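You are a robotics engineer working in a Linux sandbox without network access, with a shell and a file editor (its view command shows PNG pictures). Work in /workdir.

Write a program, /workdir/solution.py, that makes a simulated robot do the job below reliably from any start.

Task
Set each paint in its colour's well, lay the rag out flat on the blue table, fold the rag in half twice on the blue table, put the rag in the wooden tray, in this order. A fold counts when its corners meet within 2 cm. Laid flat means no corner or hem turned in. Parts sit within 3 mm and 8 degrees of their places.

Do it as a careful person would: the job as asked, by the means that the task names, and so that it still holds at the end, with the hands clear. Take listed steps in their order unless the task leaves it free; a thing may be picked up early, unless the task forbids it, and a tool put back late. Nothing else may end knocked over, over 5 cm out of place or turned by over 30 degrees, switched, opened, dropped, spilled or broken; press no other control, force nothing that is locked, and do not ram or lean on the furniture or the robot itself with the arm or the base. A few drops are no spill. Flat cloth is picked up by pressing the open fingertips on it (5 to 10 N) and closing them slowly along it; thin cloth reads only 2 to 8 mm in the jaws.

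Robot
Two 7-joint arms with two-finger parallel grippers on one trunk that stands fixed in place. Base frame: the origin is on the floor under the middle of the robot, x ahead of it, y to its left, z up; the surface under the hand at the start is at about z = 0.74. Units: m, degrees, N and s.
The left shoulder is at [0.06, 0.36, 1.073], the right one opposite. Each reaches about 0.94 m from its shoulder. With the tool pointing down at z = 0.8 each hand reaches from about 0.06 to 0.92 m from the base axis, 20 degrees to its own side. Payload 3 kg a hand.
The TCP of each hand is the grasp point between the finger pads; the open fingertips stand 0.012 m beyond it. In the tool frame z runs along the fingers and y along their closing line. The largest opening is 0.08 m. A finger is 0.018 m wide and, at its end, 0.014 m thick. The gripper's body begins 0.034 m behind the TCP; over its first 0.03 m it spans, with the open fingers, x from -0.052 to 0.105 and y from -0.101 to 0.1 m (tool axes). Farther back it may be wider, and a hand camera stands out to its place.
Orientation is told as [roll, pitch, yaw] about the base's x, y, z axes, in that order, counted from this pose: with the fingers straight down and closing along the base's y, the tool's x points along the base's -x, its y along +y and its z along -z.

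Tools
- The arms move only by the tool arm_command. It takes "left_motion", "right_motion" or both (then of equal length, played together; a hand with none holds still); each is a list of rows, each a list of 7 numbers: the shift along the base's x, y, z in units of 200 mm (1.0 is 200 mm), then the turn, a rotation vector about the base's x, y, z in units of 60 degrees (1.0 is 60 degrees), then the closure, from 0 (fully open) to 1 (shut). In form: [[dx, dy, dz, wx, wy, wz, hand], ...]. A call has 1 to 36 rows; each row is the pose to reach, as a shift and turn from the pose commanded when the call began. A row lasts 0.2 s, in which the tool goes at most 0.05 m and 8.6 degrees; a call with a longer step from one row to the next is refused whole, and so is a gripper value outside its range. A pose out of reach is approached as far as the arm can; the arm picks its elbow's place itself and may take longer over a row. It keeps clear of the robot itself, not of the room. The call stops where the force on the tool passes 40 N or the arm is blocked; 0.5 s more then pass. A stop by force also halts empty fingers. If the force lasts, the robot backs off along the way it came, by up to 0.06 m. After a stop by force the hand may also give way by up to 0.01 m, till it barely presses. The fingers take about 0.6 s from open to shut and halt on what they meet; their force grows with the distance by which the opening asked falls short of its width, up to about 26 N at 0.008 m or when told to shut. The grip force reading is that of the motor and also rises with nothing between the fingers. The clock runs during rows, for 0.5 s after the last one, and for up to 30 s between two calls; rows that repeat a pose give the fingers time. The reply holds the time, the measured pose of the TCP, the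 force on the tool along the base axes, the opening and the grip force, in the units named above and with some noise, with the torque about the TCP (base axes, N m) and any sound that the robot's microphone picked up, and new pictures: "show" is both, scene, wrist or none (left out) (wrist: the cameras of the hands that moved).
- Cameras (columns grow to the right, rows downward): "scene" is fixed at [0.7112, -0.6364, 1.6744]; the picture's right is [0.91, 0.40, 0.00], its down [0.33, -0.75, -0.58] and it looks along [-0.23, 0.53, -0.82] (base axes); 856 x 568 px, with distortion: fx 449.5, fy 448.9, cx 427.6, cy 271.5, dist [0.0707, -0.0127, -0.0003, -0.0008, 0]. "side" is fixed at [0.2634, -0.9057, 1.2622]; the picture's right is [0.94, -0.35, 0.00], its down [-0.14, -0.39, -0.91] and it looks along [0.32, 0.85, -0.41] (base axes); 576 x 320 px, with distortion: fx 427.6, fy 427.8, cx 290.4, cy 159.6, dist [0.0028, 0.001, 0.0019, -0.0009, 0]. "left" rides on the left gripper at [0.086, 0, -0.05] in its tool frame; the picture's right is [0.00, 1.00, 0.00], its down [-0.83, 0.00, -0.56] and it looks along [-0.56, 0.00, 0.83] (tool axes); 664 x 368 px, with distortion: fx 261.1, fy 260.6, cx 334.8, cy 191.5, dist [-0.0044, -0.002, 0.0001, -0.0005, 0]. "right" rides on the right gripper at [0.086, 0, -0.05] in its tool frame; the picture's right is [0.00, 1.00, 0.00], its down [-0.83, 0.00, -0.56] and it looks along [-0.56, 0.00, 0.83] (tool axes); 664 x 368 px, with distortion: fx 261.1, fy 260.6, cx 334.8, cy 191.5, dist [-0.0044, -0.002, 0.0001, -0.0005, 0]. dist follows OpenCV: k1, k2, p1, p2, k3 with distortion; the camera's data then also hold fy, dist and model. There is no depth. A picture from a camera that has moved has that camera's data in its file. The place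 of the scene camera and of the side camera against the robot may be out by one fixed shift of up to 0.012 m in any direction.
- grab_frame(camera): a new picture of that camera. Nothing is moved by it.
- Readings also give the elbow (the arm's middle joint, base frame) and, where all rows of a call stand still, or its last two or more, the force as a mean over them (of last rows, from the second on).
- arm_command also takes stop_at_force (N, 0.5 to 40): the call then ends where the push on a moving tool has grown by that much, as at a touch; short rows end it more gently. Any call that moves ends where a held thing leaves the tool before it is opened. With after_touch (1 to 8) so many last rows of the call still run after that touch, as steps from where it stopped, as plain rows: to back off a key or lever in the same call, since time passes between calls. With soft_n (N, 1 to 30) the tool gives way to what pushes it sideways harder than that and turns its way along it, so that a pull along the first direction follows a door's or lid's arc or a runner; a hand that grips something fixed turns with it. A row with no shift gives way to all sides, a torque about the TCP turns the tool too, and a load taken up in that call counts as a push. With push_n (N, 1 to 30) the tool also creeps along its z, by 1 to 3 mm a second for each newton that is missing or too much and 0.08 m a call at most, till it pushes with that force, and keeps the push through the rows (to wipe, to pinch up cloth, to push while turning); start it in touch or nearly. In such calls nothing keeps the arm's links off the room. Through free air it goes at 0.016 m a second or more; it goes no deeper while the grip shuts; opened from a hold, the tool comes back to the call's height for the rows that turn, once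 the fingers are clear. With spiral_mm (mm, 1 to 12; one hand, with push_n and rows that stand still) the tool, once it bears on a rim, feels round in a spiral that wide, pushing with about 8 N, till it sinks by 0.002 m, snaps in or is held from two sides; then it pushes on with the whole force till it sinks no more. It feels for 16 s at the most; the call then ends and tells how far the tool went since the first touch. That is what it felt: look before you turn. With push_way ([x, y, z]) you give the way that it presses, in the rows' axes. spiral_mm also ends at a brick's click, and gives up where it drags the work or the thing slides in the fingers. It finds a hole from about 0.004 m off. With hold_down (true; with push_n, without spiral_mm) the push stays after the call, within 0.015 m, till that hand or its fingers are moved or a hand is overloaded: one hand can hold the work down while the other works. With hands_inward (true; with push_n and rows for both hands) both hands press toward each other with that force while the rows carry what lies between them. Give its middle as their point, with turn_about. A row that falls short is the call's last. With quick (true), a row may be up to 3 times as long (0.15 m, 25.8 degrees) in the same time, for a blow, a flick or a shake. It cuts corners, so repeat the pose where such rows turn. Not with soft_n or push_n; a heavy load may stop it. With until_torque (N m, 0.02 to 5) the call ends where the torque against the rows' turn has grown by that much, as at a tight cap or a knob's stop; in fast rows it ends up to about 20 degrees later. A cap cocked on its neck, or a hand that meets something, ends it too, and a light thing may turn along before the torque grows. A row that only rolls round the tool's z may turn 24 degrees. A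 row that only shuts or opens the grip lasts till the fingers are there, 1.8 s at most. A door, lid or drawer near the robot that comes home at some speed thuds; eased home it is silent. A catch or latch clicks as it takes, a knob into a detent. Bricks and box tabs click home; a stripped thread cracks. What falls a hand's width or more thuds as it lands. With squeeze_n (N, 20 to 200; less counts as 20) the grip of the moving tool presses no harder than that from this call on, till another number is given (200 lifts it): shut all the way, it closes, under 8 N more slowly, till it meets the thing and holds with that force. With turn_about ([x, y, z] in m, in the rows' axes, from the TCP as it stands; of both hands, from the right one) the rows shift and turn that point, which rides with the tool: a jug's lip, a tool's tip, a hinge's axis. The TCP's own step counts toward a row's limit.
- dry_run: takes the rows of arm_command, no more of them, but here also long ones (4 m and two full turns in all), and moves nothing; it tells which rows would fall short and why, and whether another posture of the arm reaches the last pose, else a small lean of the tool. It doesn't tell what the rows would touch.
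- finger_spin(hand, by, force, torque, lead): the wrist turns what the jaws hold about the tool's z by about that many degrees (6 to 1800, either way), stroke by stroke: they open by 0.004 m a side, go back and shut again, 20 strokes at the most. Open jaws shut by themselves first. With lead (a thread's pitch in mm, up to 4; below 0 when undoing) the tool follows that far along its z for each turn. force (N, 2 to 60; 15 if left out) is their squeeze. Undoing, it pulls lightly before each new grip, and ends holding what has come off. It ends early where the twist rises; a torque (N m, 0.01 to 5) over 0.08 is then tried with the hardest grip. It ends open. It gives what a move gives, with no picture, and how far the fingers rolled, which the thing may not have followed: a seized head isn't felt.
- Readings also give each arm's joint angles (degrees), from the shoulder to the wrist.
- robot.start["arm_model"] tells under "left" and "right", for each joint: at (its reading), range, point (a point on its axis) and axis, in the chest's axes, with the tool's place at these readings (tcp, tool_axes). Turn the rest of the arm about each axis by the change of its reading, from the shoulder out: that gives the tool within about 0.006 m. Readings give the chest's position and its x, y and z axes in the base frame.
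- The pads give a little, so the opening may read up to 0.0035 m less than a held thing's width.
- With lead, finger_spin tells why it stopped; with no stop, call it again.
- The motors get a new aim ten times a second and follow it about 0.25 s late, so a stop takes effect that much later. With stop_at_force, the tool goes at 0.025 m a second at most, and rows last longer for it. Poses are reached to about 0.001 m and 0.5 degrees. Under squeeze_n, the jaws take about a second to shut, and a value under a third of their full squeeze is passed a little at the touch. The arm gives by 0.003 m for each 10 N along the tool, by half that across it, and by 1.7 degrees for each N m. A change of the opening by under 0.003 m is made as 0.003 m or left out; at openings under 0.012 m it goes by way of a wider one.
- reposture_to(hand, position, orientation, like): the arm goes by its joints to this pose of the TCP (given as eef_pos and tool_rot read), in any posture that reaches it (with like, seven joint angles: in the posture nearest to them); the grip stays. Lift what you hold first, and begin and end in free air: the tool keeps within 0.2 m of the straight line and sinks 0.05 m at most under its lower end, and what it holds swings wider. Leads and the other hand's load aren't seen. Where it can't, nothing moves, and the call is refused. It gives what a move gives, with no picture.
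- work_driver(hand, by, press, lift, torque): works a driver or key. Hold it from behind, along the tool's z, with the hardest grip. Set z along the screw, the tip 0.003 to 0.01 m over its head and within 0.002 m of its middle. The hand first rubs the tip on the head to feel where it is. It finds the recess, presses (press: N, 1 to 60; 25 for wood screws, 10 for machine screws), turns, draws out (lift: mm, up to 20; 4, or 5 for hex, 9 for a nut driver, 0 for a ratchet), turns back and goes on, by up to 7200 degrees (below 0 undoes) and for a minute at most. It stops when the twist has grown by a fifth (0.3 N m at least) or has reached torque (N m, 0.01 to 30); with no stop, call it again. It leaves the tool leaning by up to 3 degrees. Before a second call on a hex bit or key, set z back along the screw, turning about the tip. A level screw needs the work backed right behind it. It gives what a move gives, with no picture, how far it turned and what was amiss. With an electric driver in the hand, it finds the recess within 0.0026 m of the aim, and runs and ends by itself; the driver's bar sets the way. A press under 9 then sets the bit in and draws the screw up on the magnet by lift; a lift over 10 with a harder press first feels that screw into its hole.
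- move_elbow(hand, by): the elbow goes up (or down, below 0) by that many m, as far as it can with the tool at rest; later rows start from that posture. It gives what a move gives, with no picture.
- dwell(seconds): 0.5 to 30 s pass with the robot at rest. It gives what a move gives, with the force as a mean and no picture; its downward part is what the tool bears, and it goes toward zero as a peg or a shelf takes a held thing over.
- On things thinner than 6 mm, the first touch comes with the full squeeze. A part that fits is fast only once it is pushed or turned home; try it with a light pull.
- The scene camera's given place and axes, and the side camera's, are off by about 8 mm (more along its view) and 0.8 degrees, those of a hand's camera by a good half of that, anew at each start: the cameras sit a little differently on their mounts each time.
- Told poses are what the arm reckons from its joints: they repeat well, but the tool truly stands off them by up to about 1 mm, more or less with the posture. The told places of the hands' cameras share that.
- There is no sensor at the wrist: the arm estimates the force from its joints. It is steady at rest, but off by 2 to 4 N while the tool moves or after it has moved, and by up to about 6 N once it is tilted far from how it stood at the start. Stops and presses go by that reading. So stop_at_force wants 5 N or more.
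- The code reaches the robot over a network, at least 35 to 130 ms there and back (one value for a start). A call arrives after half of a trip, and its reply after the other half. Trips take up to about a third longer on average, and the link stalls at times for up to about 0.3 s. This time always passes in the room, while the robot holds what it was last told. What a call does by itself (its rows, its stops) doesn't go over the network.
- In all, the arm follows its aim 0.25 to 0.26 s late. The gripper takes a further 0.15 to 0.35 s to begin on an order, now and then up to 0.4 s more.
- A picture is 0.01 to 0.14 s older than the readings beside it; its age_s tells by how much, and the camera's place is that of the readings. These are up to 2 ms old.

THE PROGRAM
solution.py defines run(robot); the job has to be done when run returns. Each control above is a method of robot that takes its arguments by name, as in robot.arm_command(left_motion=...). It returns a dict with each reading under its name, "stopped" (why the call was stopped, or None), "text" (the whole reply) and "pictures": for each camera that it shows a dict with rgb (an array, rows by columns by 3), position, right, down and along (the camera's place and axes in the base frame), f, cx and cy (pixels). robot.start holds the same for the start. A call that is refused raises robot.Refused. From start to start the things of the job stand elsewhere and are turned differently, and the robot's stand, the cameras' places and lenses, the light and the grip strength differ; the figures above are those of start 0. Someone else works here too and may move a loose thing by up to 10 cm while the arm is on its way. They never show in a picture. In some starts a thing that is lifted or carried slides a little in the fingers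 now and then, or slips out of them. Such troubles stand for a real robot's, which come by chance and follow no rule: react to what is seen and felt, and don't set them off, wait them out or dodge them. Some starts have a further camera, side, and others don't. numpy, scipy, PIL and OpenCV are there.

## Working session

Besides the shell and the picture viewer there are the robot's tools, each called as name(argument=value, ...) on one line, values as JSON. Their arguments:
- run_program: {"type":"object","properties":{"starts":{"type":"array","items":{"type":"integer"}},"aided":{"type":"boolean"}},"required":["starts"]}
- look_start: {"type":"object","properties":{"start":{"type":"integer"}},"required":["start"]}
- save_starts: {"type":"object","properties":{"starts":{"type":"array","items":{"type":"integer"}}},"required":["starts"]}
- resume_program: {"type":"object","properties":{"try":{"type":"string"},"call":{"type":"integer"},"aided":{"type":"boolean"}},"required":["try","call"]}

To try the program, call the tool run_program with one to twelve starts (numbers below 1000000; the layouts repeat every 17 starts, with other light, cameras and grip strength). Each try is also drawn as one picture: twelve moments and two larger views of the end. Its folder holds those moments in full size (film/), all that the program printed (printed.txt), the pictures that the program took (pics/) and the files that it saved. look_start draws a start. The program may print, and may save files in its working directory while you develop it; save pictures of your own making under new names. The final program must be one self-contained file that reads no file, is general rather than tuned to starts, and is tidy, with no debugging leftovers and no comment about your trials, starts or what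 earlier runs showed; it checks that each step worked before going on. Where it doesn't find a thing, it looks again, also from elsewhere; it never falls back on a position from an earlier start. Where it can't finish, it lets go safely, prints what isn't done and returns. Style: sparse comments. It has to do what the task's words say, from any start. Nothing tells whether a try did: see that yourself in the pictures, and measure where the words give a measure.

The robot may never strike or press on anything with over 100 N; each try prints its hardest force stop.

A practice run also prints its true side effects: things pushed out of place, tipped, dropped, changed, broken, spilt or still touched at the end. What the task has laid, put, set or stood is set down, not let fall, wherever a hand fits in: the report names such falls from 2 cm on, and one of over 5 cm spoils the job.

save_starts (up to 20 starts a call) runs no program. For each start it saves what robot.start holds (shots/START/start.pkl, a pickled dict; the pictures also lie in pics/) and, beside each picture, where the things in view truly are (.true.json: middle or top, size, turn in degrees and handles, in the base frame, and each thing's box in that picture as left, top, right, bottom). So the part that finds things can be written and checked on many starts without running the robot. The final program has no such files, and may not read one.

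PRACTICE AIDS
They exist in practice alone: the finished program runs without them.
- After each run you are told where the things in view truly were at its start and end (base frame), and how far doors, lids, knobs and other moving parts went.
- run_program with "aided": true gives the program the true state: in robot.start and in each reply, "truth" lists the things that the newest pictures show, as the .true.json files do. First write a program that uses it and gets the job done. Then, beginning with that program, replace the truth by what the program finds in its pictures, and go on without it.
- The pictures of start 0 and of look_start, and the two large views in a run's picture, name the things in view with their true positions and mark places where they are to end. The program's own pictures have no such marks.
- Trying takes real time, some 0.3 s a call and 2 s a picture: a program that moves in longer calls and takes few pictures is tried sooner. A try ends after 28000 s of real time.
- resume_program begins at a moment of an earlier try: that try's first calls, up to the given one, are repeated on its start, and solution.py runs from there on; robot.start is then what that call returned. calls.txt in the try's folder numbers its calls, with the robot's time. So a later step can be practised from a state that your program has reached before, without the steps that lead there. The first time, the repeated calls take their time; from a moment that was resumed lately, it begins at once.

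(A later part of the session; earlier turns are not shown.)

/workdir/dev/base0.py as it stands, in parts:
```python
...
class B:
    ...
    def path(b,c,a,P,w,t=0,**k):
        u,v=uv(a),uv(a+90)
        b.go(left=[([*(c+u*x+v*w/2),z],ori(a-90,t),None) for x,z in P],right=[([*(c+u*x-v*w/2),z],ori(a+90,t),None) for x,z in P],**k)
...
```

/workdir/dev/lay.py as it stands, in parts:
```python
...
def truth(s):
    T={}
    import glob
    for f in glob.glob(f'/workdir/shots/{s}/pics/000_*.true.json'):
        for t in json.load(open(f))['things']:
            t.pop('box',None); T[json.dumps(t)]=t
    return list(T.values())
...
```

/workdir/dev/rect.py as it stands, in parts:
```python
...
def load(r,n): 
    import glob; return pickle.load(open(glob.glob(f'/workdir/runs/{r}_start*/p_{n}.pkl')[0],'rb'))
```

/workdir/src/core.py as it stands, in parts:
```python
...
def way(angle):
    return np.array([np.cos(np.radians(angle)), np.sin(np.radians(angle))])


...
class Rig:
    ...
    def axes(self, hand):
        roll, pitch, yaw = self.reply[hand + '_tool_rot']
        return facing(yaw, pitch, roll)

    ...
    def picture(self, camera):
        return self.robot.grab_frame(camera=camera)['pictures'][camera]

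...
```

```bash
cd /workdir; cat runs/032_start2/log.txt | cut -c1-170; ls runs/032_start2/pics; cat runs/032_start2/pics/*left.json | head -c 900; head -qn2 runs/032_start*/log.txt | tr '\n' ' '; python3 - <<'EOF'
import glob,cv2,numpy as np
ims=[]
for d in sorted(glob.glob('runs/032_start*')):
    f=sorted(glob.glob(d+'/pics/*_left.png')); f=[x for x in f if '000_' not in x]
    ims.append(cv2.resize(cv2.imread(f[0]),None,fx=.75,fy=.75,interpolation=cv2.INTER_AREA))
W=max(i.shape[1] for i in ims);H=max(i.shape[0] for i in ims); print(set(i.shape for i in ims))
ims=[cv2.copyMakeBorder(i,0,H-i.shape[0],0,W-i.shape[1],0) for i in ims]
cv2.imwrite('dev/a.png',np.vstack([np.hstack(ims[i:i+3]) for i in range(0,12,3)]))
EOF
```

```text
/workdir/runs/032_start2
variant 8
#1 t=2.4 (3s) 9 
    l [0.5549, 0.4504, 1.1075] [-0.1, 25.9, -0.1] F=[-1.9, 0.3, 1.1] gap=0.0799 gf=0.1 q=[-3, 8, -6, 101, -3, 97, -9]
    r [0.3499, -0.4796, 1.0498] [0.0, -0.3, 60.1] F=[-0.1, -1.2, -0.9] gap=0.0799 gf=0.0 q=[2, -46, -24, 160, -18, 65, -67]
#2 pic left
#3 pic scene
#4 t=5.4 (4s) 12 
    l [0.5555, -0.0013, 1.1068] [0.0, 25.9, -0.1] F=[-2.2, -0.1, 1.5] gap=0.0799 gf=0.1 q=[22, 27, 12, 75, 9, 100, 34]
#5 pic left
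#6 t=8.6 (4s) 12 
    l [0.7858, 0.4049, 0.9475] [1.2, 15.2, 0.5] F=[-2.3, 1.8, -0.5] gap=0.0799 gf=0.2 q=[-2, 54, -1, 51, -1, 90, -3]
#7 pic left
#8 t=11.8 (3s) 13 
    l [0.6754, 0.4877, 0.9303] [0.1, 34.2, 90.3] F=[-0.7, 0.9, -1.4] gap=0.0799 gf=0.0 q=[-15, 30, -6, 98, 38, 70, 51]
#9 pic left
#10 t=15.0 (4s) 13 
    l [0.6402, 0.365, 0.8107] [-0.1, 33.7, -0.3] F=[-2.3, 0.1, -2.4] gap=0.0799 gf=0.0 q=[-2, 46, 2, 87, -2, 81, 0]
#11 pic left
#12 t=17.8 (3s) 11 
    l [0.8121, 0.5088, 0.8155] [-13.3, 28.0, 68.3] F=[-1.5, 0.9, -2.4] gap=0.0799 gf=0.0 q=[-18, 67, 1, 52, 31, 72, 41]
#13 pic left
#14 t=19.6 (3s) 22 
    l [0.7902, 0.4789, 0.8333] [-11.3, 28.7, 44.2] F=[0.3, -0.1, -2.1] gap=0.0799 gf=0.0 q=[-17, 77, 4, 28, 20, 94, 30]
    TEXT left hand out of reach, approached as far as the arm can: row 4 (row 4: the arm is stretched; short by 0.01 m and 6.0 degrees)
#15 pic left
#16 t=24.1 (5s) 19 
    l [0.6761, 0.4142, 0.9035] [0.1, 4.0, -89.8] F=[-1.9, 1.0, -0.1] gap=0.0799 gf=0.0 q=[-22, 25, 18, 112, -17, 45, -83]
#17 pic left
#18 t=25.0 (1s) move_elbow hand=left by=0.2
    l [0.6762, 0.4141, 0.9038] [0.1, 4.1, -89.8] F=[-1.8, 0.9, 0.1] gap=0.0799 gf=0.0 q=[-22, 25, 18, 112, -16, 45, -83]
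    TEXT left hand out of reach, approached as far as the arm can: row 1
#19 t=26.3 (1s) move_elbow hand=right by=0.2
    r [0.3499, -0.4803, 1.05] [0.0, -0.2, 60.0] F=[-3.4, -1.3, -2.8] gap=0.0799 gf=0.0 q=[-18, -43, -4, 160, -3, 62, -80]
    TEXT right hand out of reach, approached as far as the arm can: row 1
000_left.json
000_left.png
000_right.json
000_right.png
000_scene.json
000_scene.png
000_side.json
000_side.png
002_left.json
002_left.png
003_scene.json
003_scene.png
005_left.json
005_left.png
008_left.json
008_left.png
010_left.json
010_left.png
013_left.json
013_left.png
015_left.json
015_left.png
017_left.json
017_left.png
020_left.json
020_left.png
{"position": [0.5072, 0.2091, 1.0504], "right": [-0.003, 1.0, 0.0008], "down": [0.8281, 0.0021, 0.5606], "along": [0.5606, 0.0023, -0.8281], "f": 261.1, "cx": 334.8, "cy": 191.5, "fy": 260.6, "dist": [-0.0044, -0.002, 0.0001, -0.0005, 0], "model": "radial", "age_s": 0.112}{"position": [0.4996, 0.4501, 1.1902], "right": [0.001, 1.0, -0.0014], "down": [0.9894, -0.0007, 0.1451], "along": [0.1451, -0.0014, -0.9894], "f": 261.1, "cx": 334.8, "cy": 191.5, "fy": 260.6, "dist": [-0.0044, -0.002, 0.0001, -0.0005, 0], "model": "radial", "age_s": 0.12}{"position": [0.5002, -0.0013, 1.1895], "right": [0.0026, 1.0, 0.0011], "down": [0.9896, -0.0027, 0.1442], "along": [0.1442, 0.0007, -0.9896], "f": 261.1, "cx": 334.8, "cy": 191.5, "fy": 260.6, "dist": [-0.0044, -0.002, 0.0001, -0.0005, 0], "model": "radial", "age_s": 0.102}{"position": [0.7156, 0.4029, 1.0187], "right": [-0.003, 0.9998, 0.0216], "dow/workdir/runs/032_start0 variant 7 /workdir/runs/032_start1 variant 9 /workdir/runs/032_start11 variant 5 /workdir/runs/032_start12 variant 4 /workdir/runs/032_start13 variant 11 /workdir/runs/032_start15 variant 6 /workdir/runs/032_start2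 variant 8 /workdir/runs/032_start3 variant 3 /workdir/runs/032_start4 variant 0 /workdir/runs/032_start6 variant 2 /workdir/runs/032_start7 variant 10 /workdir/runs/032_start9 variant 1 {(276, 498, 3)}
```

View /workdir/dev/a.png

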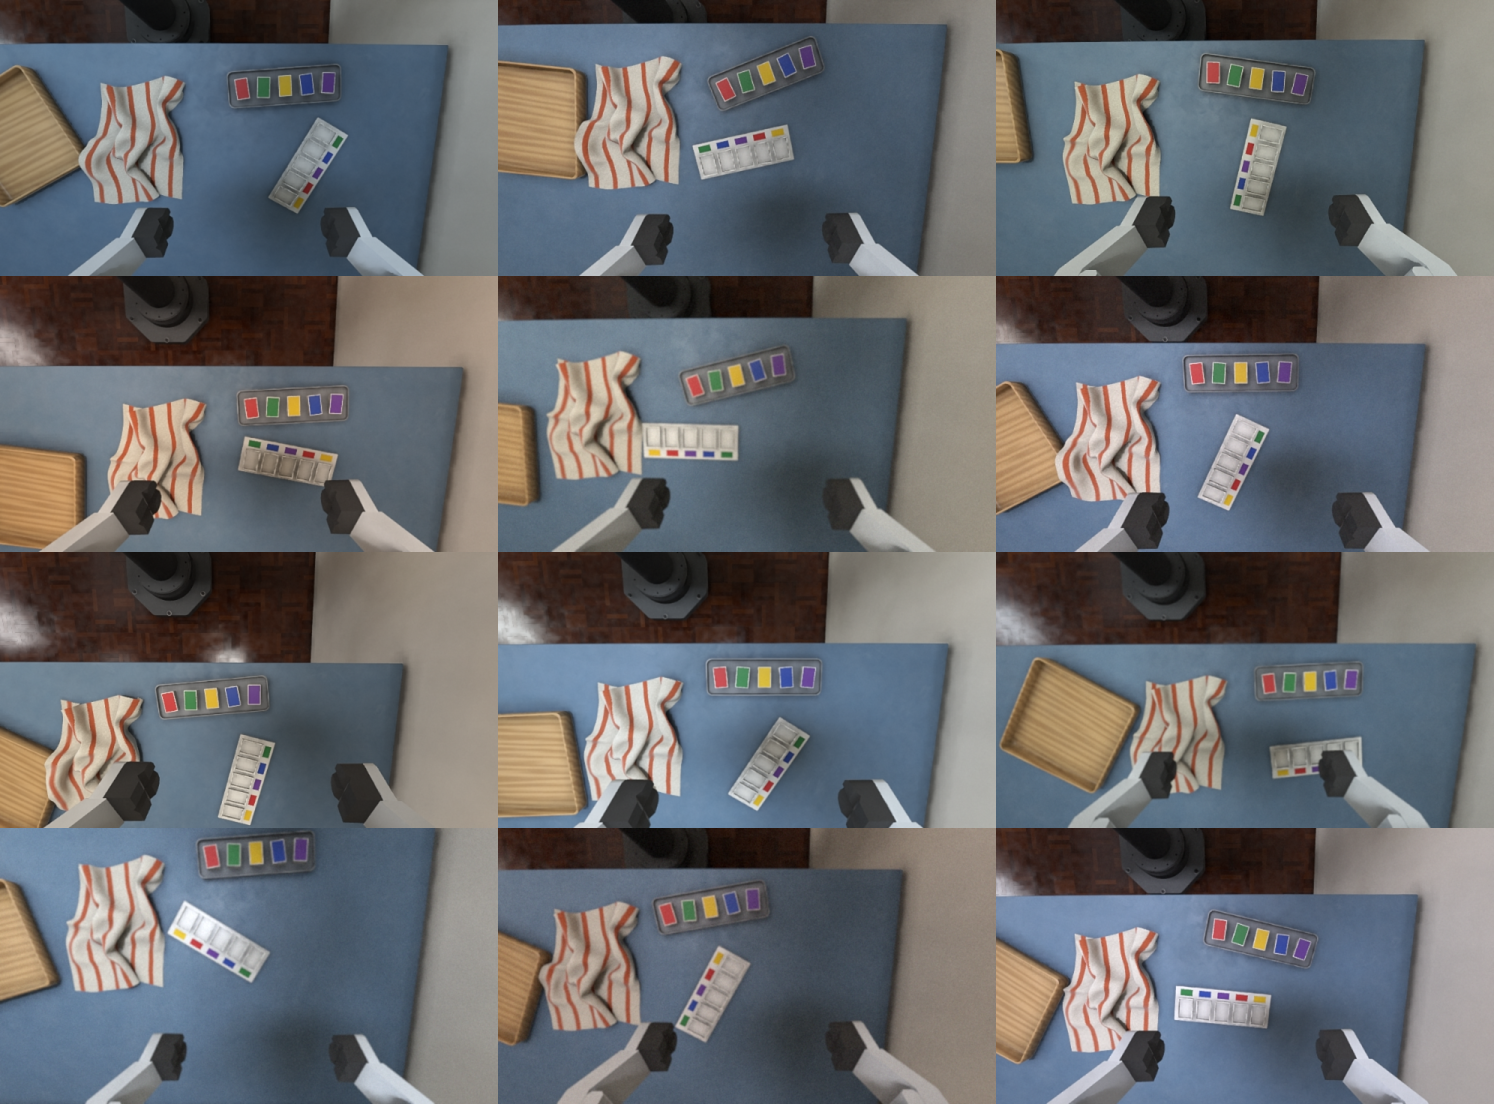

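```bash
cd /workdir; cat > src/see.py <<'EOF'


class View:
    """A picture with its camera's geometry; error is the camera's shift and turn on its mount."""

    def __init__(self, picture, error=np.zeros(6)):
        self.picture = picture
        self.rgb = np.asarray(picture['rgb'])
        told = np.array([picture['right'], picture['down'], picture['along']], float).T
        told = Rotation.from_matrix(told).as_matrix()
        self.origin = np.array(picture['position'], float) + told @ error[:3]
        self.axes = told @ Rotation.from_rotvec(error[3:]).as_matrix()
        self.focal = np.array([picture['f'], picture.get('fy', picture['f'])])
        self.centre = np.array([picture['cx'], picture['cy']])
        self.dist = np.array(picture.get('dist', np.zeros(5)), float)

    def distort(self, q):
        k1, k2, p1, p2, k3 = self.dist[:5]
        x, y = q[..., 0], q[..., 1]
        r = np.minimum(x * x + y * y, 4.0)
        k = 1 + r * (k1 + r * (k2 + r * k3))
        return np.stack([x * k + 2 * p1 * x * y + p2 * (r + 2 * x * x),
                         y * k + p1 * (r + 2 * y * y) + 2 * p2 * x * y], -1)

    def pixel(self, points):
        c = (points - self.origin) @ self.axes
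        return self.distort(c[..., :2] / np.maximum(c[..., 2:], 1e-4)) * self.focal + self.centre

    def ray(self, pixels):
        seen = (np.asarray(pixels, float) - self.centre) / self.focal
        q = seen
        for _ in range(6):
            q = q + seen - self.distort(q)
        return np.concatenate([q, np.ones_like(q[..., :1])], -1) @ self.axes.T

    def ground(self, pixels, z):
        ray = self.ray(pixels)
        return (self.origin + ray * (z - self.origin[2]) / np.minimum(ray[..., 2:], -1e-3))[..., :2]

    def plan(self, grid, z, image=None):
        """The picture as seen from above on a level grid, and where the grid is in view."""
        pixels = self.pixel(np.concatenate([grid, np.full_like(grid[..., :1], z)], -1))
        inside = np.all((pixels >= 0) & (pixels <= np.array(self.rgb.shape[1::-1]) - 1), -1)
        pixels = np.clip(pixels, -10, 5000).astype(np.float32)
        return cv2.remap(self.rgb if image is None else image, pixels, None, cv2.INTER_LINEAR), inside


def make_grid(centre, half, cell, angle=0.0):
    """Points of a square grid; rows run along the angle and columns to its left."""
    a, b = (np.arange(-h, h + cell / 2, cell) for h in np.broadcast_to(half, 2))
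    return centre + a[:, None, None] * way(angle) + b[None, :, None] * way(angle + 90)


def hue_saturation(rgb):
    hsv = cv2.cvtColor(np.asarray(rgb, np.float32) / 255, cv2.COLOR_RGB2HSV)
    return hsv[..., 0], hsv[..., 1], hsv[..., 2]
EOF
cat > dev/ld.py <<'EOF'
import glob,json,cv2,numpy as np,sys,os
sys.path.insert(0,'/workdir/dev')
def src(*names):
    g={}
    for n in names: exec(open(f'/workdir/src/{n}.py').read(),g)
    return g
def pics(d,cam='left',start=False):
    out=[]
    for f in sorted(glob.glob(f'{d}/pics/*_{cam}.png')):
        if '/000_' in f and not start: continue
        p=json.load(open(f[:-3]+'json')); p['rgb']=cv2.imread(f)[...,::-1].copy(); p['file']=f; out.append(p)
    return out
def tile(ims,cols,name='/workdir/dev/a.png'):
    W=max(i.shape[1] for i in ims);H=max(i.shape[0] for i in ims)
    ims=[cv2.copyMakeBorder(i,0,H-i.shape[0]+2,0,W-i.shape[1]+2,0) for i in ims]
    while len(ims)%cols: ims.append(ims[0]*0)
    cv2.imwrite(name,np.vstack([np.hstack(ims[i:i+cols]) for i in range(0,len(ims),cols)]))
def runs(n): return sorted(glob.glob(f'/workdir/runs/{n:03d}_start*'),key=lambda d:int(d.split('start')[1]))
def sno(d): return int(d.split('start')[1])
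EOF
python3 - <<'EOF'
import sys; sys.path.insert(0,'dev')
from ld import *; from lay import truth
globals().update(src('core','see'))
ims=[]
for d in runs(32):
    T=truth(sno(d)); P=pics(d); pans=sorted([t for t in T if t['name']=='paint pan'],key=lambda t:t['centre'][1])
    v=View(P[4]); o=[]
    for t in pans:
        im,_=v.plan(make_grid(np.array(t['centre'][:2]),0.003,0.001),0.759); h,s,val=hue_saturation(np.median(im,(0,1))[None,None]); o.append('%3d %.2f %.2f'%(h[0,0],s[0,0],val[0,0]))
    h,s,val=hue_saturation(np.median(P[0]['rgb'][150:250,400:500],(0,1))[None,None]); print(sno(d),' | '.join(o),' table %3d %.2f %.2f'%(h[0,0],s[0,0],val[0,0]))
    p=[t for t in T if t['name']=='enamel palette'][0]
    ims.append(View(P[5]).plan(make_grid(np.array(p['centre'][:2]),(0.055,0.125),0.0004,p['yaw']+90),0.746)[0][...,::-1])
tile(ims,3)
EOF
```

```text
0 357 0.61 0.65 | 140 0.48 0.44 |  49 0.73 0.63 | 226 0.69 0.45 | 263 0.57 0.42  table 210 0.39 0.42
1 359 0.63 0.69 | 132 0.44 0.42 |  44 0.76 0.62 | 227 0.65 0.41 | 269 0.53 0.38  table 210 0.30 0.40
2   1 0.65 0.76 | 124 0.43 0.47 |  44 0.77 0.71 | 227 0.62 0.37 | 278 0.51 0.32  table 206 0.23 0.38
3 357 0.60 0.84 | 136 0.45 0.53 |  47 0.72 0.76 | 226 0.64 0.53 | 266 0.54 0.54  table 211 0.34 0.54
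4   0 0.62 0.75 | 131 0.45 0.40 |  47 0.76 0.70 | 226 0.64 0.58 | 267 0.54 0.60  table 206 0.27 0.46
6 358 0.63 0.65 | 134 0.46 0.42 |  46 0.76 0.61 | 228 0.65 0.34 | 270 0.53 0.30  table 210 0.32 0.42
7   0 0.65 0.75 | 127 0.42 0.47 |  42 0.75 0.78 | 229 0.61 0.46 | 278 0.54 0.40  table 213 0.24 0.33
9 356 0.62 0.88 | 137 0.43 0.56 |  44 0.71 0.81 | 229 0.65 0.53 | 268 0.56 0.51  table 216 0.33 0.52
11   1 0.64 0.67 | 127 0.45 0.44 |  46 0.76 0.68 | 226 0.64 0.42 | 272 0.54 0.36  table 203 0.28 0.39
12   2 0.68 0.82 | 117 0.41 0.42 |  42 0.80 0.71 | 229 0.58 0.49 | 281 0.52 0.51  table 213 0.16 0.44
13   0 0.65 0.78 | 124 0.41 0.49 |  44 0.75 0.80 | 228 0.61 0.47 | 276 0.52 0.39  table 204 0.23 0.37
15 358 0.63 0.81 | 134 0.42 0.51 |  44 0.72 0.79 | 229 0.62 0.49 | 271 0.56 0.45  table 214 0.31 0.47
```

View /workdir/dev/a.png

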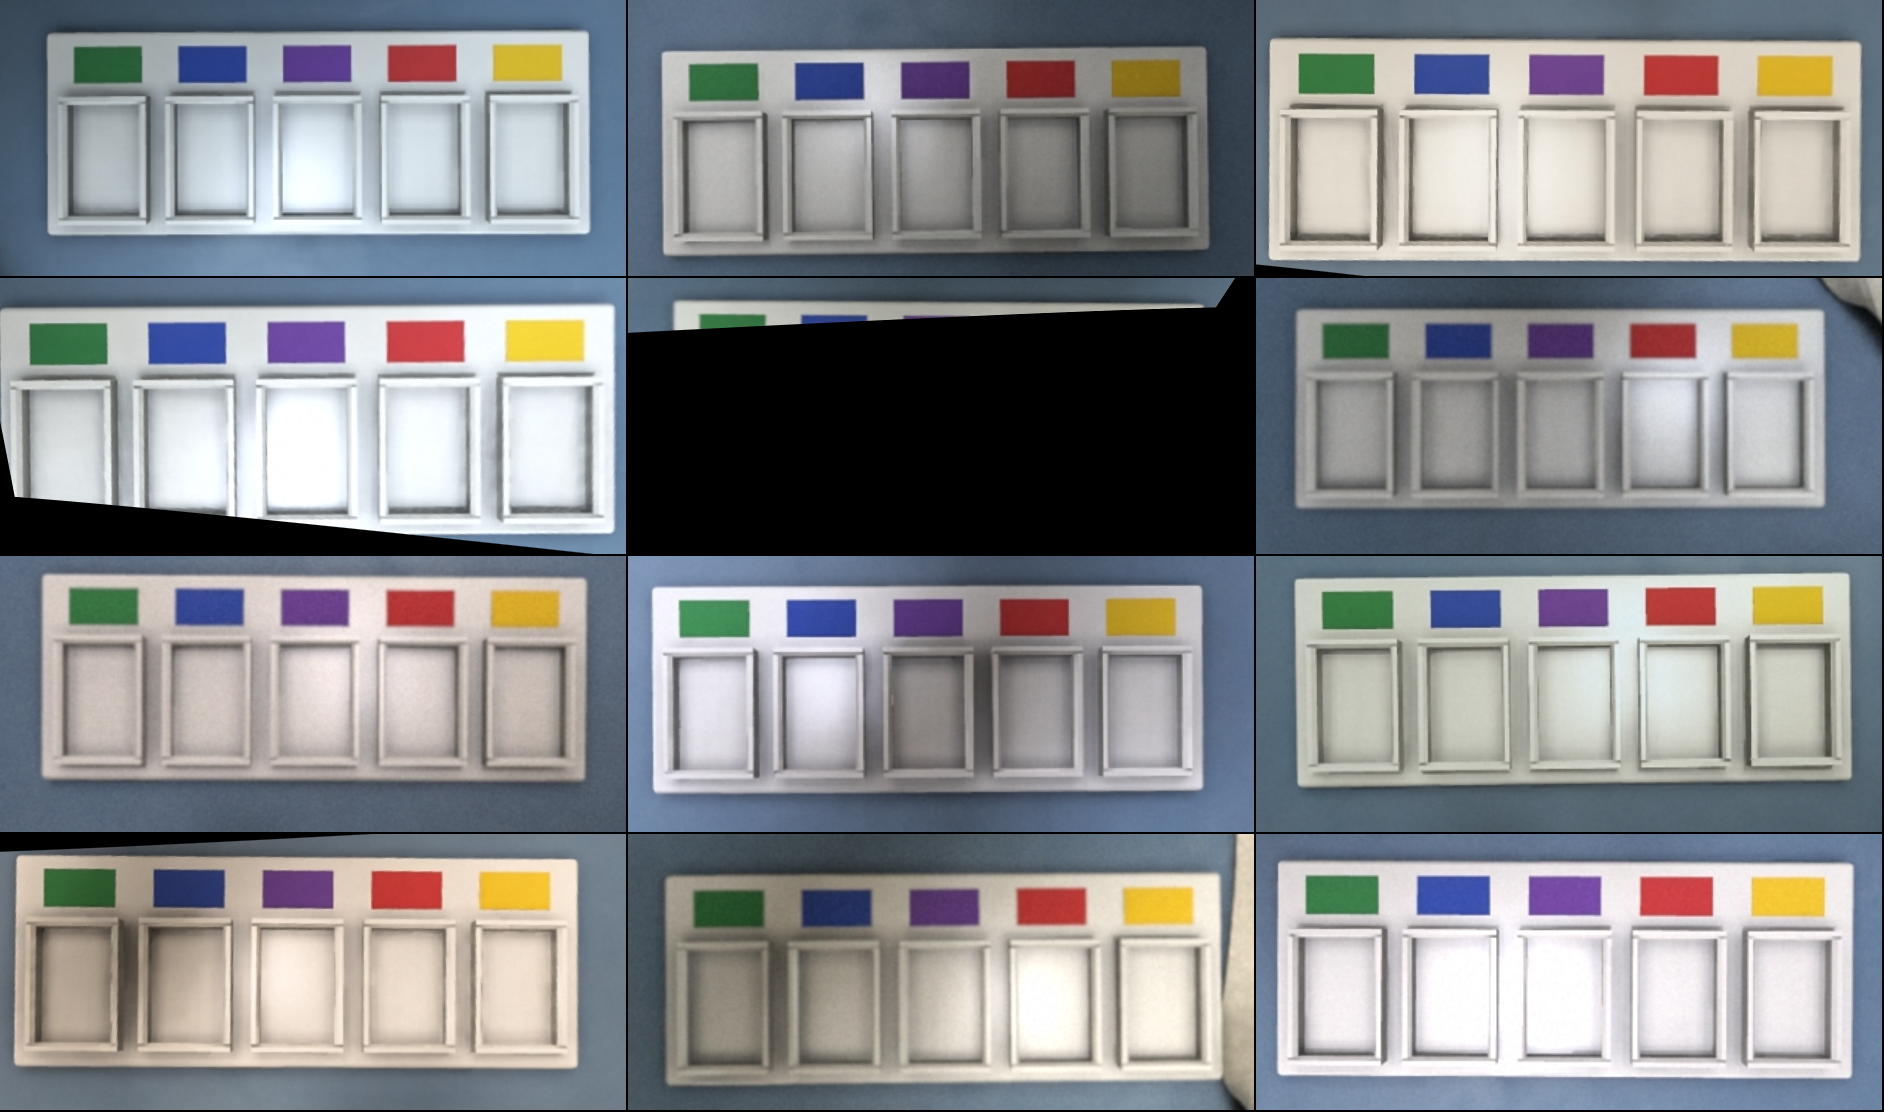

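```bash
cd /workdir && ls -la . src dev runs | head -150 && cat src/core.py src/see.py
```

```text
.:
total 48
drwxr-xr-x  8 agent agent 4096 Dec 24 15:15 .
drwxr-xr-x 22 root  root  4096 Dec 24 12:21 ..
drwxr-xr-x  2 agent agent 4096 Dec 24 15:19 dev
drwxr-xr-x  2 agent agent 4096 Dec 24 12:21 pics
drwxr-xr-x 49 agent agent 4096 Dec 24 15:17 runs
drwxr-xr-x 19 agent agent 4096 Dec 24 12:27 shots
-rw-r--r--  1 agent agent 8985 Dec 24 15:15 solution.py
drwxr-xr-x  2 agent agent 4096 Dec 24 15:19 src
drwxr-xr-x  3 agent agent 4096 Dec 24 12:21 start0

dev:
total 9488
drwxr-xr-x 2 agent agent    4096 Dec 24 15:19 .
drwxr-xr-x 8 agent agent    4096 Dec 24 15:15 ..
-rw-r--r-- 1 agent agent 2350729 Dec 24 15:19 a.png
-rw-r--r-- 1 agent agent  580693 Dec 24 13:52 b.png
-rw-r--r-- 1 agent agent   13700 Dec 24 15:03 base0.py
-rw-r--r-- 1 agent agent 3746639 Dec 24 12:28 c.png
-rw-r--r-- 1 agent agent     974 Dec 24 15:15 c1.py
-rw-r--r-- 1 agent agent     570 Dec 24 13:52 crop.py
-rw-r--r-- 1 agent agent 2634894 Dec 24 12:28 d.png
-rw-r--r-- 1 agent agent    1181 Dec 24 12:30 e1.py
-rw-r--r-- 1 agent agent    1113 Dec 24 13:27 e10.py
-rw-r--r-- 1 agent agent    2752 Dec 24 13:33 e11.py
-rw-r--r-- 1 agent agent    2923 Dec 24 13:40 e12.py
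-rw-r--r-- 1 agent agent     649 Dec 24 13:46 e13.py
-rw-r--r-- 1 agent agent    1032 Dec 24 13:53 e14.py
-rw-r--r-- 1 agent agent     928 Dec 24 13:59 e15.py
-rw-r--r-- 1 agent agent    1000 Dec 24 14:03 e16.py
-rw-r--r-- 1 agent agent    1436 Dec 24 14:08 e17.py
-rw-r--r-- 1 agent agent     721 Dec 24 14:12 e18.py
-rw-r--r-- 1 agent agent    1791 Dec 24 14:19 e19.py
-rw-r--r-- 1 agent agent    1823 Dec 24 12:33 e2.py
-rw-r--r-- 1 agent agent    1201 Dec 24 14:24 e20.py
-rw-r--r-- 1 agent agent    1391 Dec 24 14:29 e21.py
-rw-r--r-- 1 agent agent     802 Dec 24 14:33 e22.py
-rw-r--r-- 1 agent agent     860 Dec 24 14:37 e23.py
-rw-r--r-- 1 agent agent     566 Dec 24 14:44 e24.py
-rw-r--r-- 1 agent agent    1076 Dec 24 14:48 e25.py
-rw-r--r-- 1 agent agent      61 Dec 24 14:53 e26.py
-rw-r--r-- 1 agent agent      51 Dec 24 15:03 e27.py
-rw-r--r-- 1 agent agent    2035 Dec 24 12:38 e3.py
-rw-r--r-- 1 agent agent    1384 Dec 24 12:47 e4.py
-rw-r--r-- 1 agent agent    2209 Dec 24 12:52 e5.py
-rw-r--r-- 1 agent agent    2311 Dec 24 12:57 e6.py
-rw-r--r-- 1 agent agent    1447 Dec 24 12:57 e6a.py
-rw-r--r-- 1 agent agent    1811 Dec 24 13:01 e7.py
-rw-r--r-- 1 agent agent    1145 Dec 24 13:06 e8.py
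-rw-r--r-- 1 agent agent     785 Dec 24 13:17 e9.py
-rw-r--r-- 1 agent agent    2655 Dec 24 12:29 lay.py
-rw-r--r-- 1 agent agent  218217 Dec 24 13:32 layouts.png
-rw-r--r-- 1 agent agent     938 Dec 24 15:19 ld.py
-rwxr-xr-x 1 agent agent     192 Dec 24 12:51 lg.sh
-rw-r--r-- 1 agent agent    1222 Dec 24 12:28 m1.py
-rw-r--r-- 1 agent agent     773 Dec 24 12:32 mont.py
-rw-r--r-- 1 agent agent     779 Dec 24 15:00 rect.py
-rw-r--r-- 1 agent agent    1780 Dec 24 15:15 spy.py

runs:
total 196
drwxr-xr-x 49 agent agent 4096 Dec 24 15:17 .
drwxr-xr-x  8 agent agent 4096 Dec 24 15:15 ..
drwxr-xr-x  4 agent agent 4096 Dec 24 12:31 002_start10
drwxr-xr-x  4 agent agent 4096 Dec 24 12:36 003_start10
drwxr-xr-x  4 agent agent 4096 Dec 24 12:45 004_start10
drwxr-xr-x  4 agent agent 4096 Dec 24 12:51 005_start10
drwxr-xr-x  4 agent agent 4096 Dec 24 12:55 006_start10
drwxr-xr-x  4 agent agent 4096 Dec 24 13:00 007_start10
drwxr-xr-x  4 agent agent 4096 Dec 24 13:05 008_start10
drwxr-xr-x  4 agent agent 4096 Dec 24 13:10 009_start10
drwxr-xr-x  4 agent agent 4096 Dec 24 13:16 010_start10
drwxr-xr-x  4 agent agent 4096 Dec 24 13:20 011_start10
drwxr-xr-x  4 agent agent 4096 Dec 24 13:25 012_start10
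drwxr-xr-x  4 agent agent 4096 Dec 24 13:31 013_start10
drwxr-xr-x  4 agent agent 4096 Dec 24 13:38 014_start10
drwxr-xr-x  4 agent agent 4096 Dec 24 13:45 015_start10
drwxr-xr-x  4 agent agent 4096 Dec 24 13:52 016_start10
drwxr-xr-x  4 agent agent 4096 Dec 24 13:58 017_start10
drwxr-xr-x  4 agent agent 4096 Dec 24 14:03 018_start10
drwxr-xr-x  4 agent agent 4096 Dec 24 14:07 019_start10
drwxr-xr-x  4 agent agent 4096 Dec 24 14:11 020_start10
drwxr-xr-x  4 agent agent 4096 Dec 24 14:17 021_start10
drwxr-xr-x  4 agent agent 4096 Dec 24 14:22 022_start10
drwxr-xr-x  4 agent agent 4096 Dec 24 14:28 023_start10
drwxr-xr-x  4 agent agent 4096 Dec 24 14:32 024_start10
drwxr-xr-x  4 agent agent 4096 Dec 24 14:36 025_start10
drwxr-xr-x  4 agent agent 4096 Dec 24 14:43 026_start10
drwxr-xr-x  4 agent agent 4096 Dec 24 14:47 027_start10
drwxr-xr-x  4 agent agent 4096 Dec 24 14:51 028_start10
drwxr-xr-x  4 agent agent 4096 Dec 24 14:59 029_start10
drwxr-xr-x  4 agent agent 4096 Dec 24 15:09 030_start10
drwxr-xr-x  4 agent agent 4096 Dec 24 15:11 031_start0
drwxr-xr-x  4 agent agent 4096 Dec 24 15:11 031_start1
drwxr-xr-x  4 agent agent 4096 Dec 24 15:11 031_start2
drwxr-xr-x  4 agent agent 4096 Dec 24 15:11 031_start3
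drwxr-xr-x  4 agent agent 4096 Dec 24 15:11 031_start4
drwxr-xr-x  4 agent agent 4096 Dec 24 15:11 031_start5
drwxr-xr-x  4 agent agent 4096 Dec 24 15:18 032_start0
drwxr-xr-x  4 agent agent 4096 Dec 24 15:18 032_start1
drwxr-xr-x  4 agent agent 4096 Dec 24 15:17 032_start11
drwxr-xr-x  4 agent agent 4096 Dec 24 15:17 032_start12
drwxr-xr-x  4 agent agent 4096 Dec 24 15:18 032_start13
drwxr-xr-x  4 agent agent 4096 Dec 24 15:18 032_start15
drwxr-xr-x  4 agent agent 4096 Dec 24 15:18 032_start2
drwxr-xr-x  4 agent agent 4096 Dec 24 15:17 032_start3
drwxr-xr-x  4 agent agent 4096 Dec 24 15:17 032_start4
drwxr-xr-x  4 agent agent 4096 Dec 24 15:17 032_start6
drwxr-xr-x  4 agent agent 4096 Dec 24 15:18 032_start7
drwxr-xr-x  4 agent agent 4096 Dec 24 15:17 032_start9

src:
total 20
drwxr-xr-x 2 agent agent 4096 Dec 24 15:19 .
drwxr-xr-x 8 agent agent 4096 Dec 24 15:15 ..
-rw-r--r-- 1 agent agent 6231 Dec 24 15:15 core.py
-rw-r--r-- 1 agent agent 2630 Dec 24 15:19 see.py
"""Sets the paints in their wells, lays the rag flat, folds it twice and puts it in the wooden tray."""
import itertools

import cv2
import numpy as np
from scipy.optimize import least_squares
from scipy.spatial.transform import Rotation

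cv2.setNumThreads(1)

HANDS = ('left', 'right')
SHOULDER = {'left': np.array([0.06, 0.36, 1.073]), 'right': np.array([0.06, -0.36, 1.073])}
CAMERA_MOUNT = np.array([0.086, 0.0, -0.05])
CAMERA_PITCH = 34.0
TABLE_Z = 0.74
OPEN = 0.08


class Trouble(Exception):
    """A step can't be done."""


def way(angle):
    return np.array([np.cos(np.radians(angle)), np.sin(np.radians(angle))])


def bearing(v):
    return float(np.degrees(np.arctan2(v[1], v[0])))


def unit(v):
    return v / max(np.linalg.norm(v), 1e-9)


def wrap(angle, period=360.0):
    return (angle + period / 2) % period - period / 2


def at(xy, z):
    return np.array([xy[0], xy[1], z])


def facing(yaw, pitch=0.0, roll=0.0):
    """Tool axes. The fingers close across the yaw; the camera is on the side opposite to it."""
    return Rotation.from_euler('xyz', [roll, pitch, yaw], degrees=True).as_matrix() @ np.diag([-1.0, 1.0, -1.0])


def tipped(axes, toward, angle):
    """The axes with the fingers swung toward a bearing."""
    return Rotation.from_rotvec(at(way(toward - 90), 0) * angle, degrees=True).as_matrix() @ axes


def stretch(hand, point, axes):
    """Distance from the shoulder to the wrist."""
    z = axes[:, 2]
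    d = point - 0.207 * z - SHOULDER[hand]
    return np.linalg.norm(d - 0.088 * unit(d - (d @ z) * z))


def within_reach(hand, point, axes):
    """The axes, swung outward no more than the reach demands."""
    out = bearing(point - SHOULDER[hand])
    for angle in range(50):
        leaning = tipped(axes, out, angle)
        if stretch(hand, point, leaning) < 0.703:
            break
    return leaning


def yaw_margin(hand, point, yaw):
    """Degrees left to the wrist's stop."""
    turn = yaw - bearing(point[:2] - SHOULDER[hand][:2])
    return 164 - abs(wrap(turn - (45 if hand == 'right' else -45)))


class Rig:
    """The two arms, moved through way points (position, axes, opening); None keeps a value."""

    def __init__(self, robot):
        self.robot = robot
        self.reply = robot.start
        self.opening = {h: OPEN for h in HANDS}

    def place(self, hand):
        return np.array(self.reply[hand + '_eef_pos'], float)

    def axes(self, hand):
        roll, pitch, yaw = self.reply[hand + '_tool_rot']
        return facing(yaw, pitch, roll)

    def gap(self, hand):
        return self.reply[hand + '_finger_gap']

    def rows(self, paths, step, count):
        now = {h: (self.place(h), self.axes(h), self.opening[h]) for h in paths}
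        rows = {h: [] for h in paths}
        for points in zip(*paths.values()):
            goal, turn = {}, {}
            for h, point in zip(paths, points):
                p, axes, opening = (old if new is None else new for new, old in zip(point, now[h]))
                p = np.array(p, float)
                goal[h] = (p, axes if point[0] is None else within_reach(h, p, axes), opening)
                turn[h] = self.turn(h, now[h], goal[h])
            n = max([count] + [int(np.ceil(max(np.linalg.norm(goal[h][0] - now[h][0]) / step, turn[h][0] / 8)))
                               for h in paths])
            for h in paths:
                (p0, _, g0), (p1, _, g1) = now[h], goal[h]
                rows[h] += [(p0 + t * (p1 - p0), turn[h][1](t), g0 + t * (g1 - g0)) for t in np.arange(1, n + 1) / n]
            now = goal
        return rows

    @staticmethod
    def turn(hand, start, goal):
        """Angle and interpolation between two poses, the way round that the wrist can go."""
        def parts(pose):
            roll, pitch, yaw = Rotation.from_matrix(pose[1] @ facing(0)).as_euler('xyz', degrees=True)
            middle = bearing(pose[0] - SHOULDER[hand]) + (45 if hand == 'right' else -45)
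            return np.array([middle + wrap(yaw - middle), pitch, roll])
        a, b = parts(start), parts(goal)
        angle = np.linalg.norm(b - a) + 0.3 * abs(b[2] - a[2])
        return angle, lambda t: facing(*(a + t * (b - a)))

    def move(self, step=0.045, count=1, rest=0, **options):
        """Returns whether all rows ran."""
        paths = {h: options.pop(h) for h in HANDS if h in options}
        rows = self.rows({h: p if isinstance(p, list) else [p] for h, p in paths.items()}, step, count)
        rows = {h: r + r[-1:] * rest for h, r in rows.items()}
        total = len(next(iter(rows.values())))
        size = int(np.ceil(total / np.ceil(total / 36)))
        for first in range(0, total, size):
            motion = {}
            for h in rows:
                p0, a0 = self.place(h), self.axes(h)
                motion[h + '_motion'] = [
                    [*map(float, (p - p0) / 0.2), *map(float, Rotation.from_matrix(a @ a0.T).as_rotvec(degrees=True) / 60),
                     float(np.clip(1 - g / OPEN, 0, 1))] for p, a, g in rows[h][first:first + size]]
                self.opening[h] = rows[h][first:first + size][-1][2]
            self.reply = self.robot.arm_command(**motion, **options)
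            if self.reply['stopped'] or 'out of reach' in self.reply['text']:
                return False
        return True

    def shift(self, hands, by, opening=None, **options):
        return self.move(**{h: (self.place(h) + by, None, opening) for h in hands}, **options)

    def grip(self, hands, opening, **options):
        return self.move(**{h: (None, None, opening) for h in hands}, **options)

    def raise_elbow(self, hand):
        try:
            self.reply = self.robot.move_elbow(hand=hand, by=0.2)
        except self.robot.Refused:
            pass

    def picture(self, camera):
        return self.robot.grab_frame(camera=camera)['pictures'][camera]

    def aim_camera(self, hand, place, yaw, forward=0.0, opening=None):
        """Way point with the hand's camera at a place, looking down and some degrees forward."""
        axes = facing(yaw, CAMERA_PITCH - forward)
        for _ in range(2):
            axes = within_reach(hand, place - axes @ CAMERA_MOUNT, axes)
        return place - axes @ CAMERA_MOUNT, axes, opening


class View:
    """A picture with its camera's geometry; error is the camera's shift and turn on its mount."""

    def __init__(self, picture, error=np.zeros(6)):
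        self.picture = picture
        self.rgb = np.asarray(picture['rgb'])
        told = np.array([picture['right'], picture['down'], picture['along']], float).T
        told = Rotation.from_matrix(told).as_matrix()
        self.origin = np.array(picture['position'], float) + told @ error[:3]
        self.axes = told @ Rotation.from_rotvec(error[3:]).as_matrix()
        self.focal = np.array([picture['f'], picture.get('fy', picture['f'])])
        self.centre = np.array([picture['cx'], picture['cy']])
        self.dist = np.array(picture.get('dist', np.zeros(5)), float)

    def distort(self, q):
        k1, k2, p1, p2, k3 = self.dist[:5]
        x, y = q[..., 0], q[..., 1]
        r = np.minimum(x * x + y * y, 4.0)
        return np.stack([x * k + 2 * p1 * x * y + p2 * (r + 2 * x * x),
                         y * k + p1 * (r + 2 * y * y) + 2 * p2 * x * y], -1)

    def pixel(self, points):
        c = (points - self.origin) @ self.axes
        return self.distort(c[..., :2] / np.maximum(c[..., 2:], 1e-4)) * self.focal + self.centre

    def ray(self, pixels):
        seen = (np.asarray(pixels, float) - self.centre) / self.focal
        q = seen
        for _ in range(6):
            q = q + seen - self.distort(q)
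        return np.concatenate([q, np.ones_like(q[..., :1])], -1) @ self.axes.T

    def ground(self, pixels, z):
        ray = self.ray(pixels)
        return (self.origin + ray * (z - self.origin[2]) / np.minimum(ray[..., 2:], -1e-3))[..., :2]

    def plan(self, grid, z, image=None):
        """The picture as seen from above on a level grid, and where the grid is in view."""
        pixels = self.pixel(np.concatenate([grid, np.full_like(grid[..., :1], z)], -1))
        inside = np.all((pixels >= 0) & (pixels <= np.array(self.rgb.shape[1::-1]) - 1), -1)
        pixels = np.clip(pixels, -10, 5000).astype(np.float32)
        return cv2.remap(self.rgb if image is None else image, pixels, None, cv2.INTER_LINEAR), inside


def make_grid(centre, half, cell, angle=0.0):
    """Points of a square grid; rows run along the angle and columns to its left."""
    a, b = (np.arange(-h, h + cell / 2, cell) for h in np.broadcast_to(half, 2))
    return centre + a[:, None, None] * way(angle) + b[None, :, None] * way(angle + 90)


def hue_saturation(rgb):
    hsv = cv2.cvtColor(np.asarray(rgb, np.float32) / 255, cv2.COLOR_RGB2HSV)
    return hsv[..., 0], hsv[..., 1], hsv[..., 2]
```

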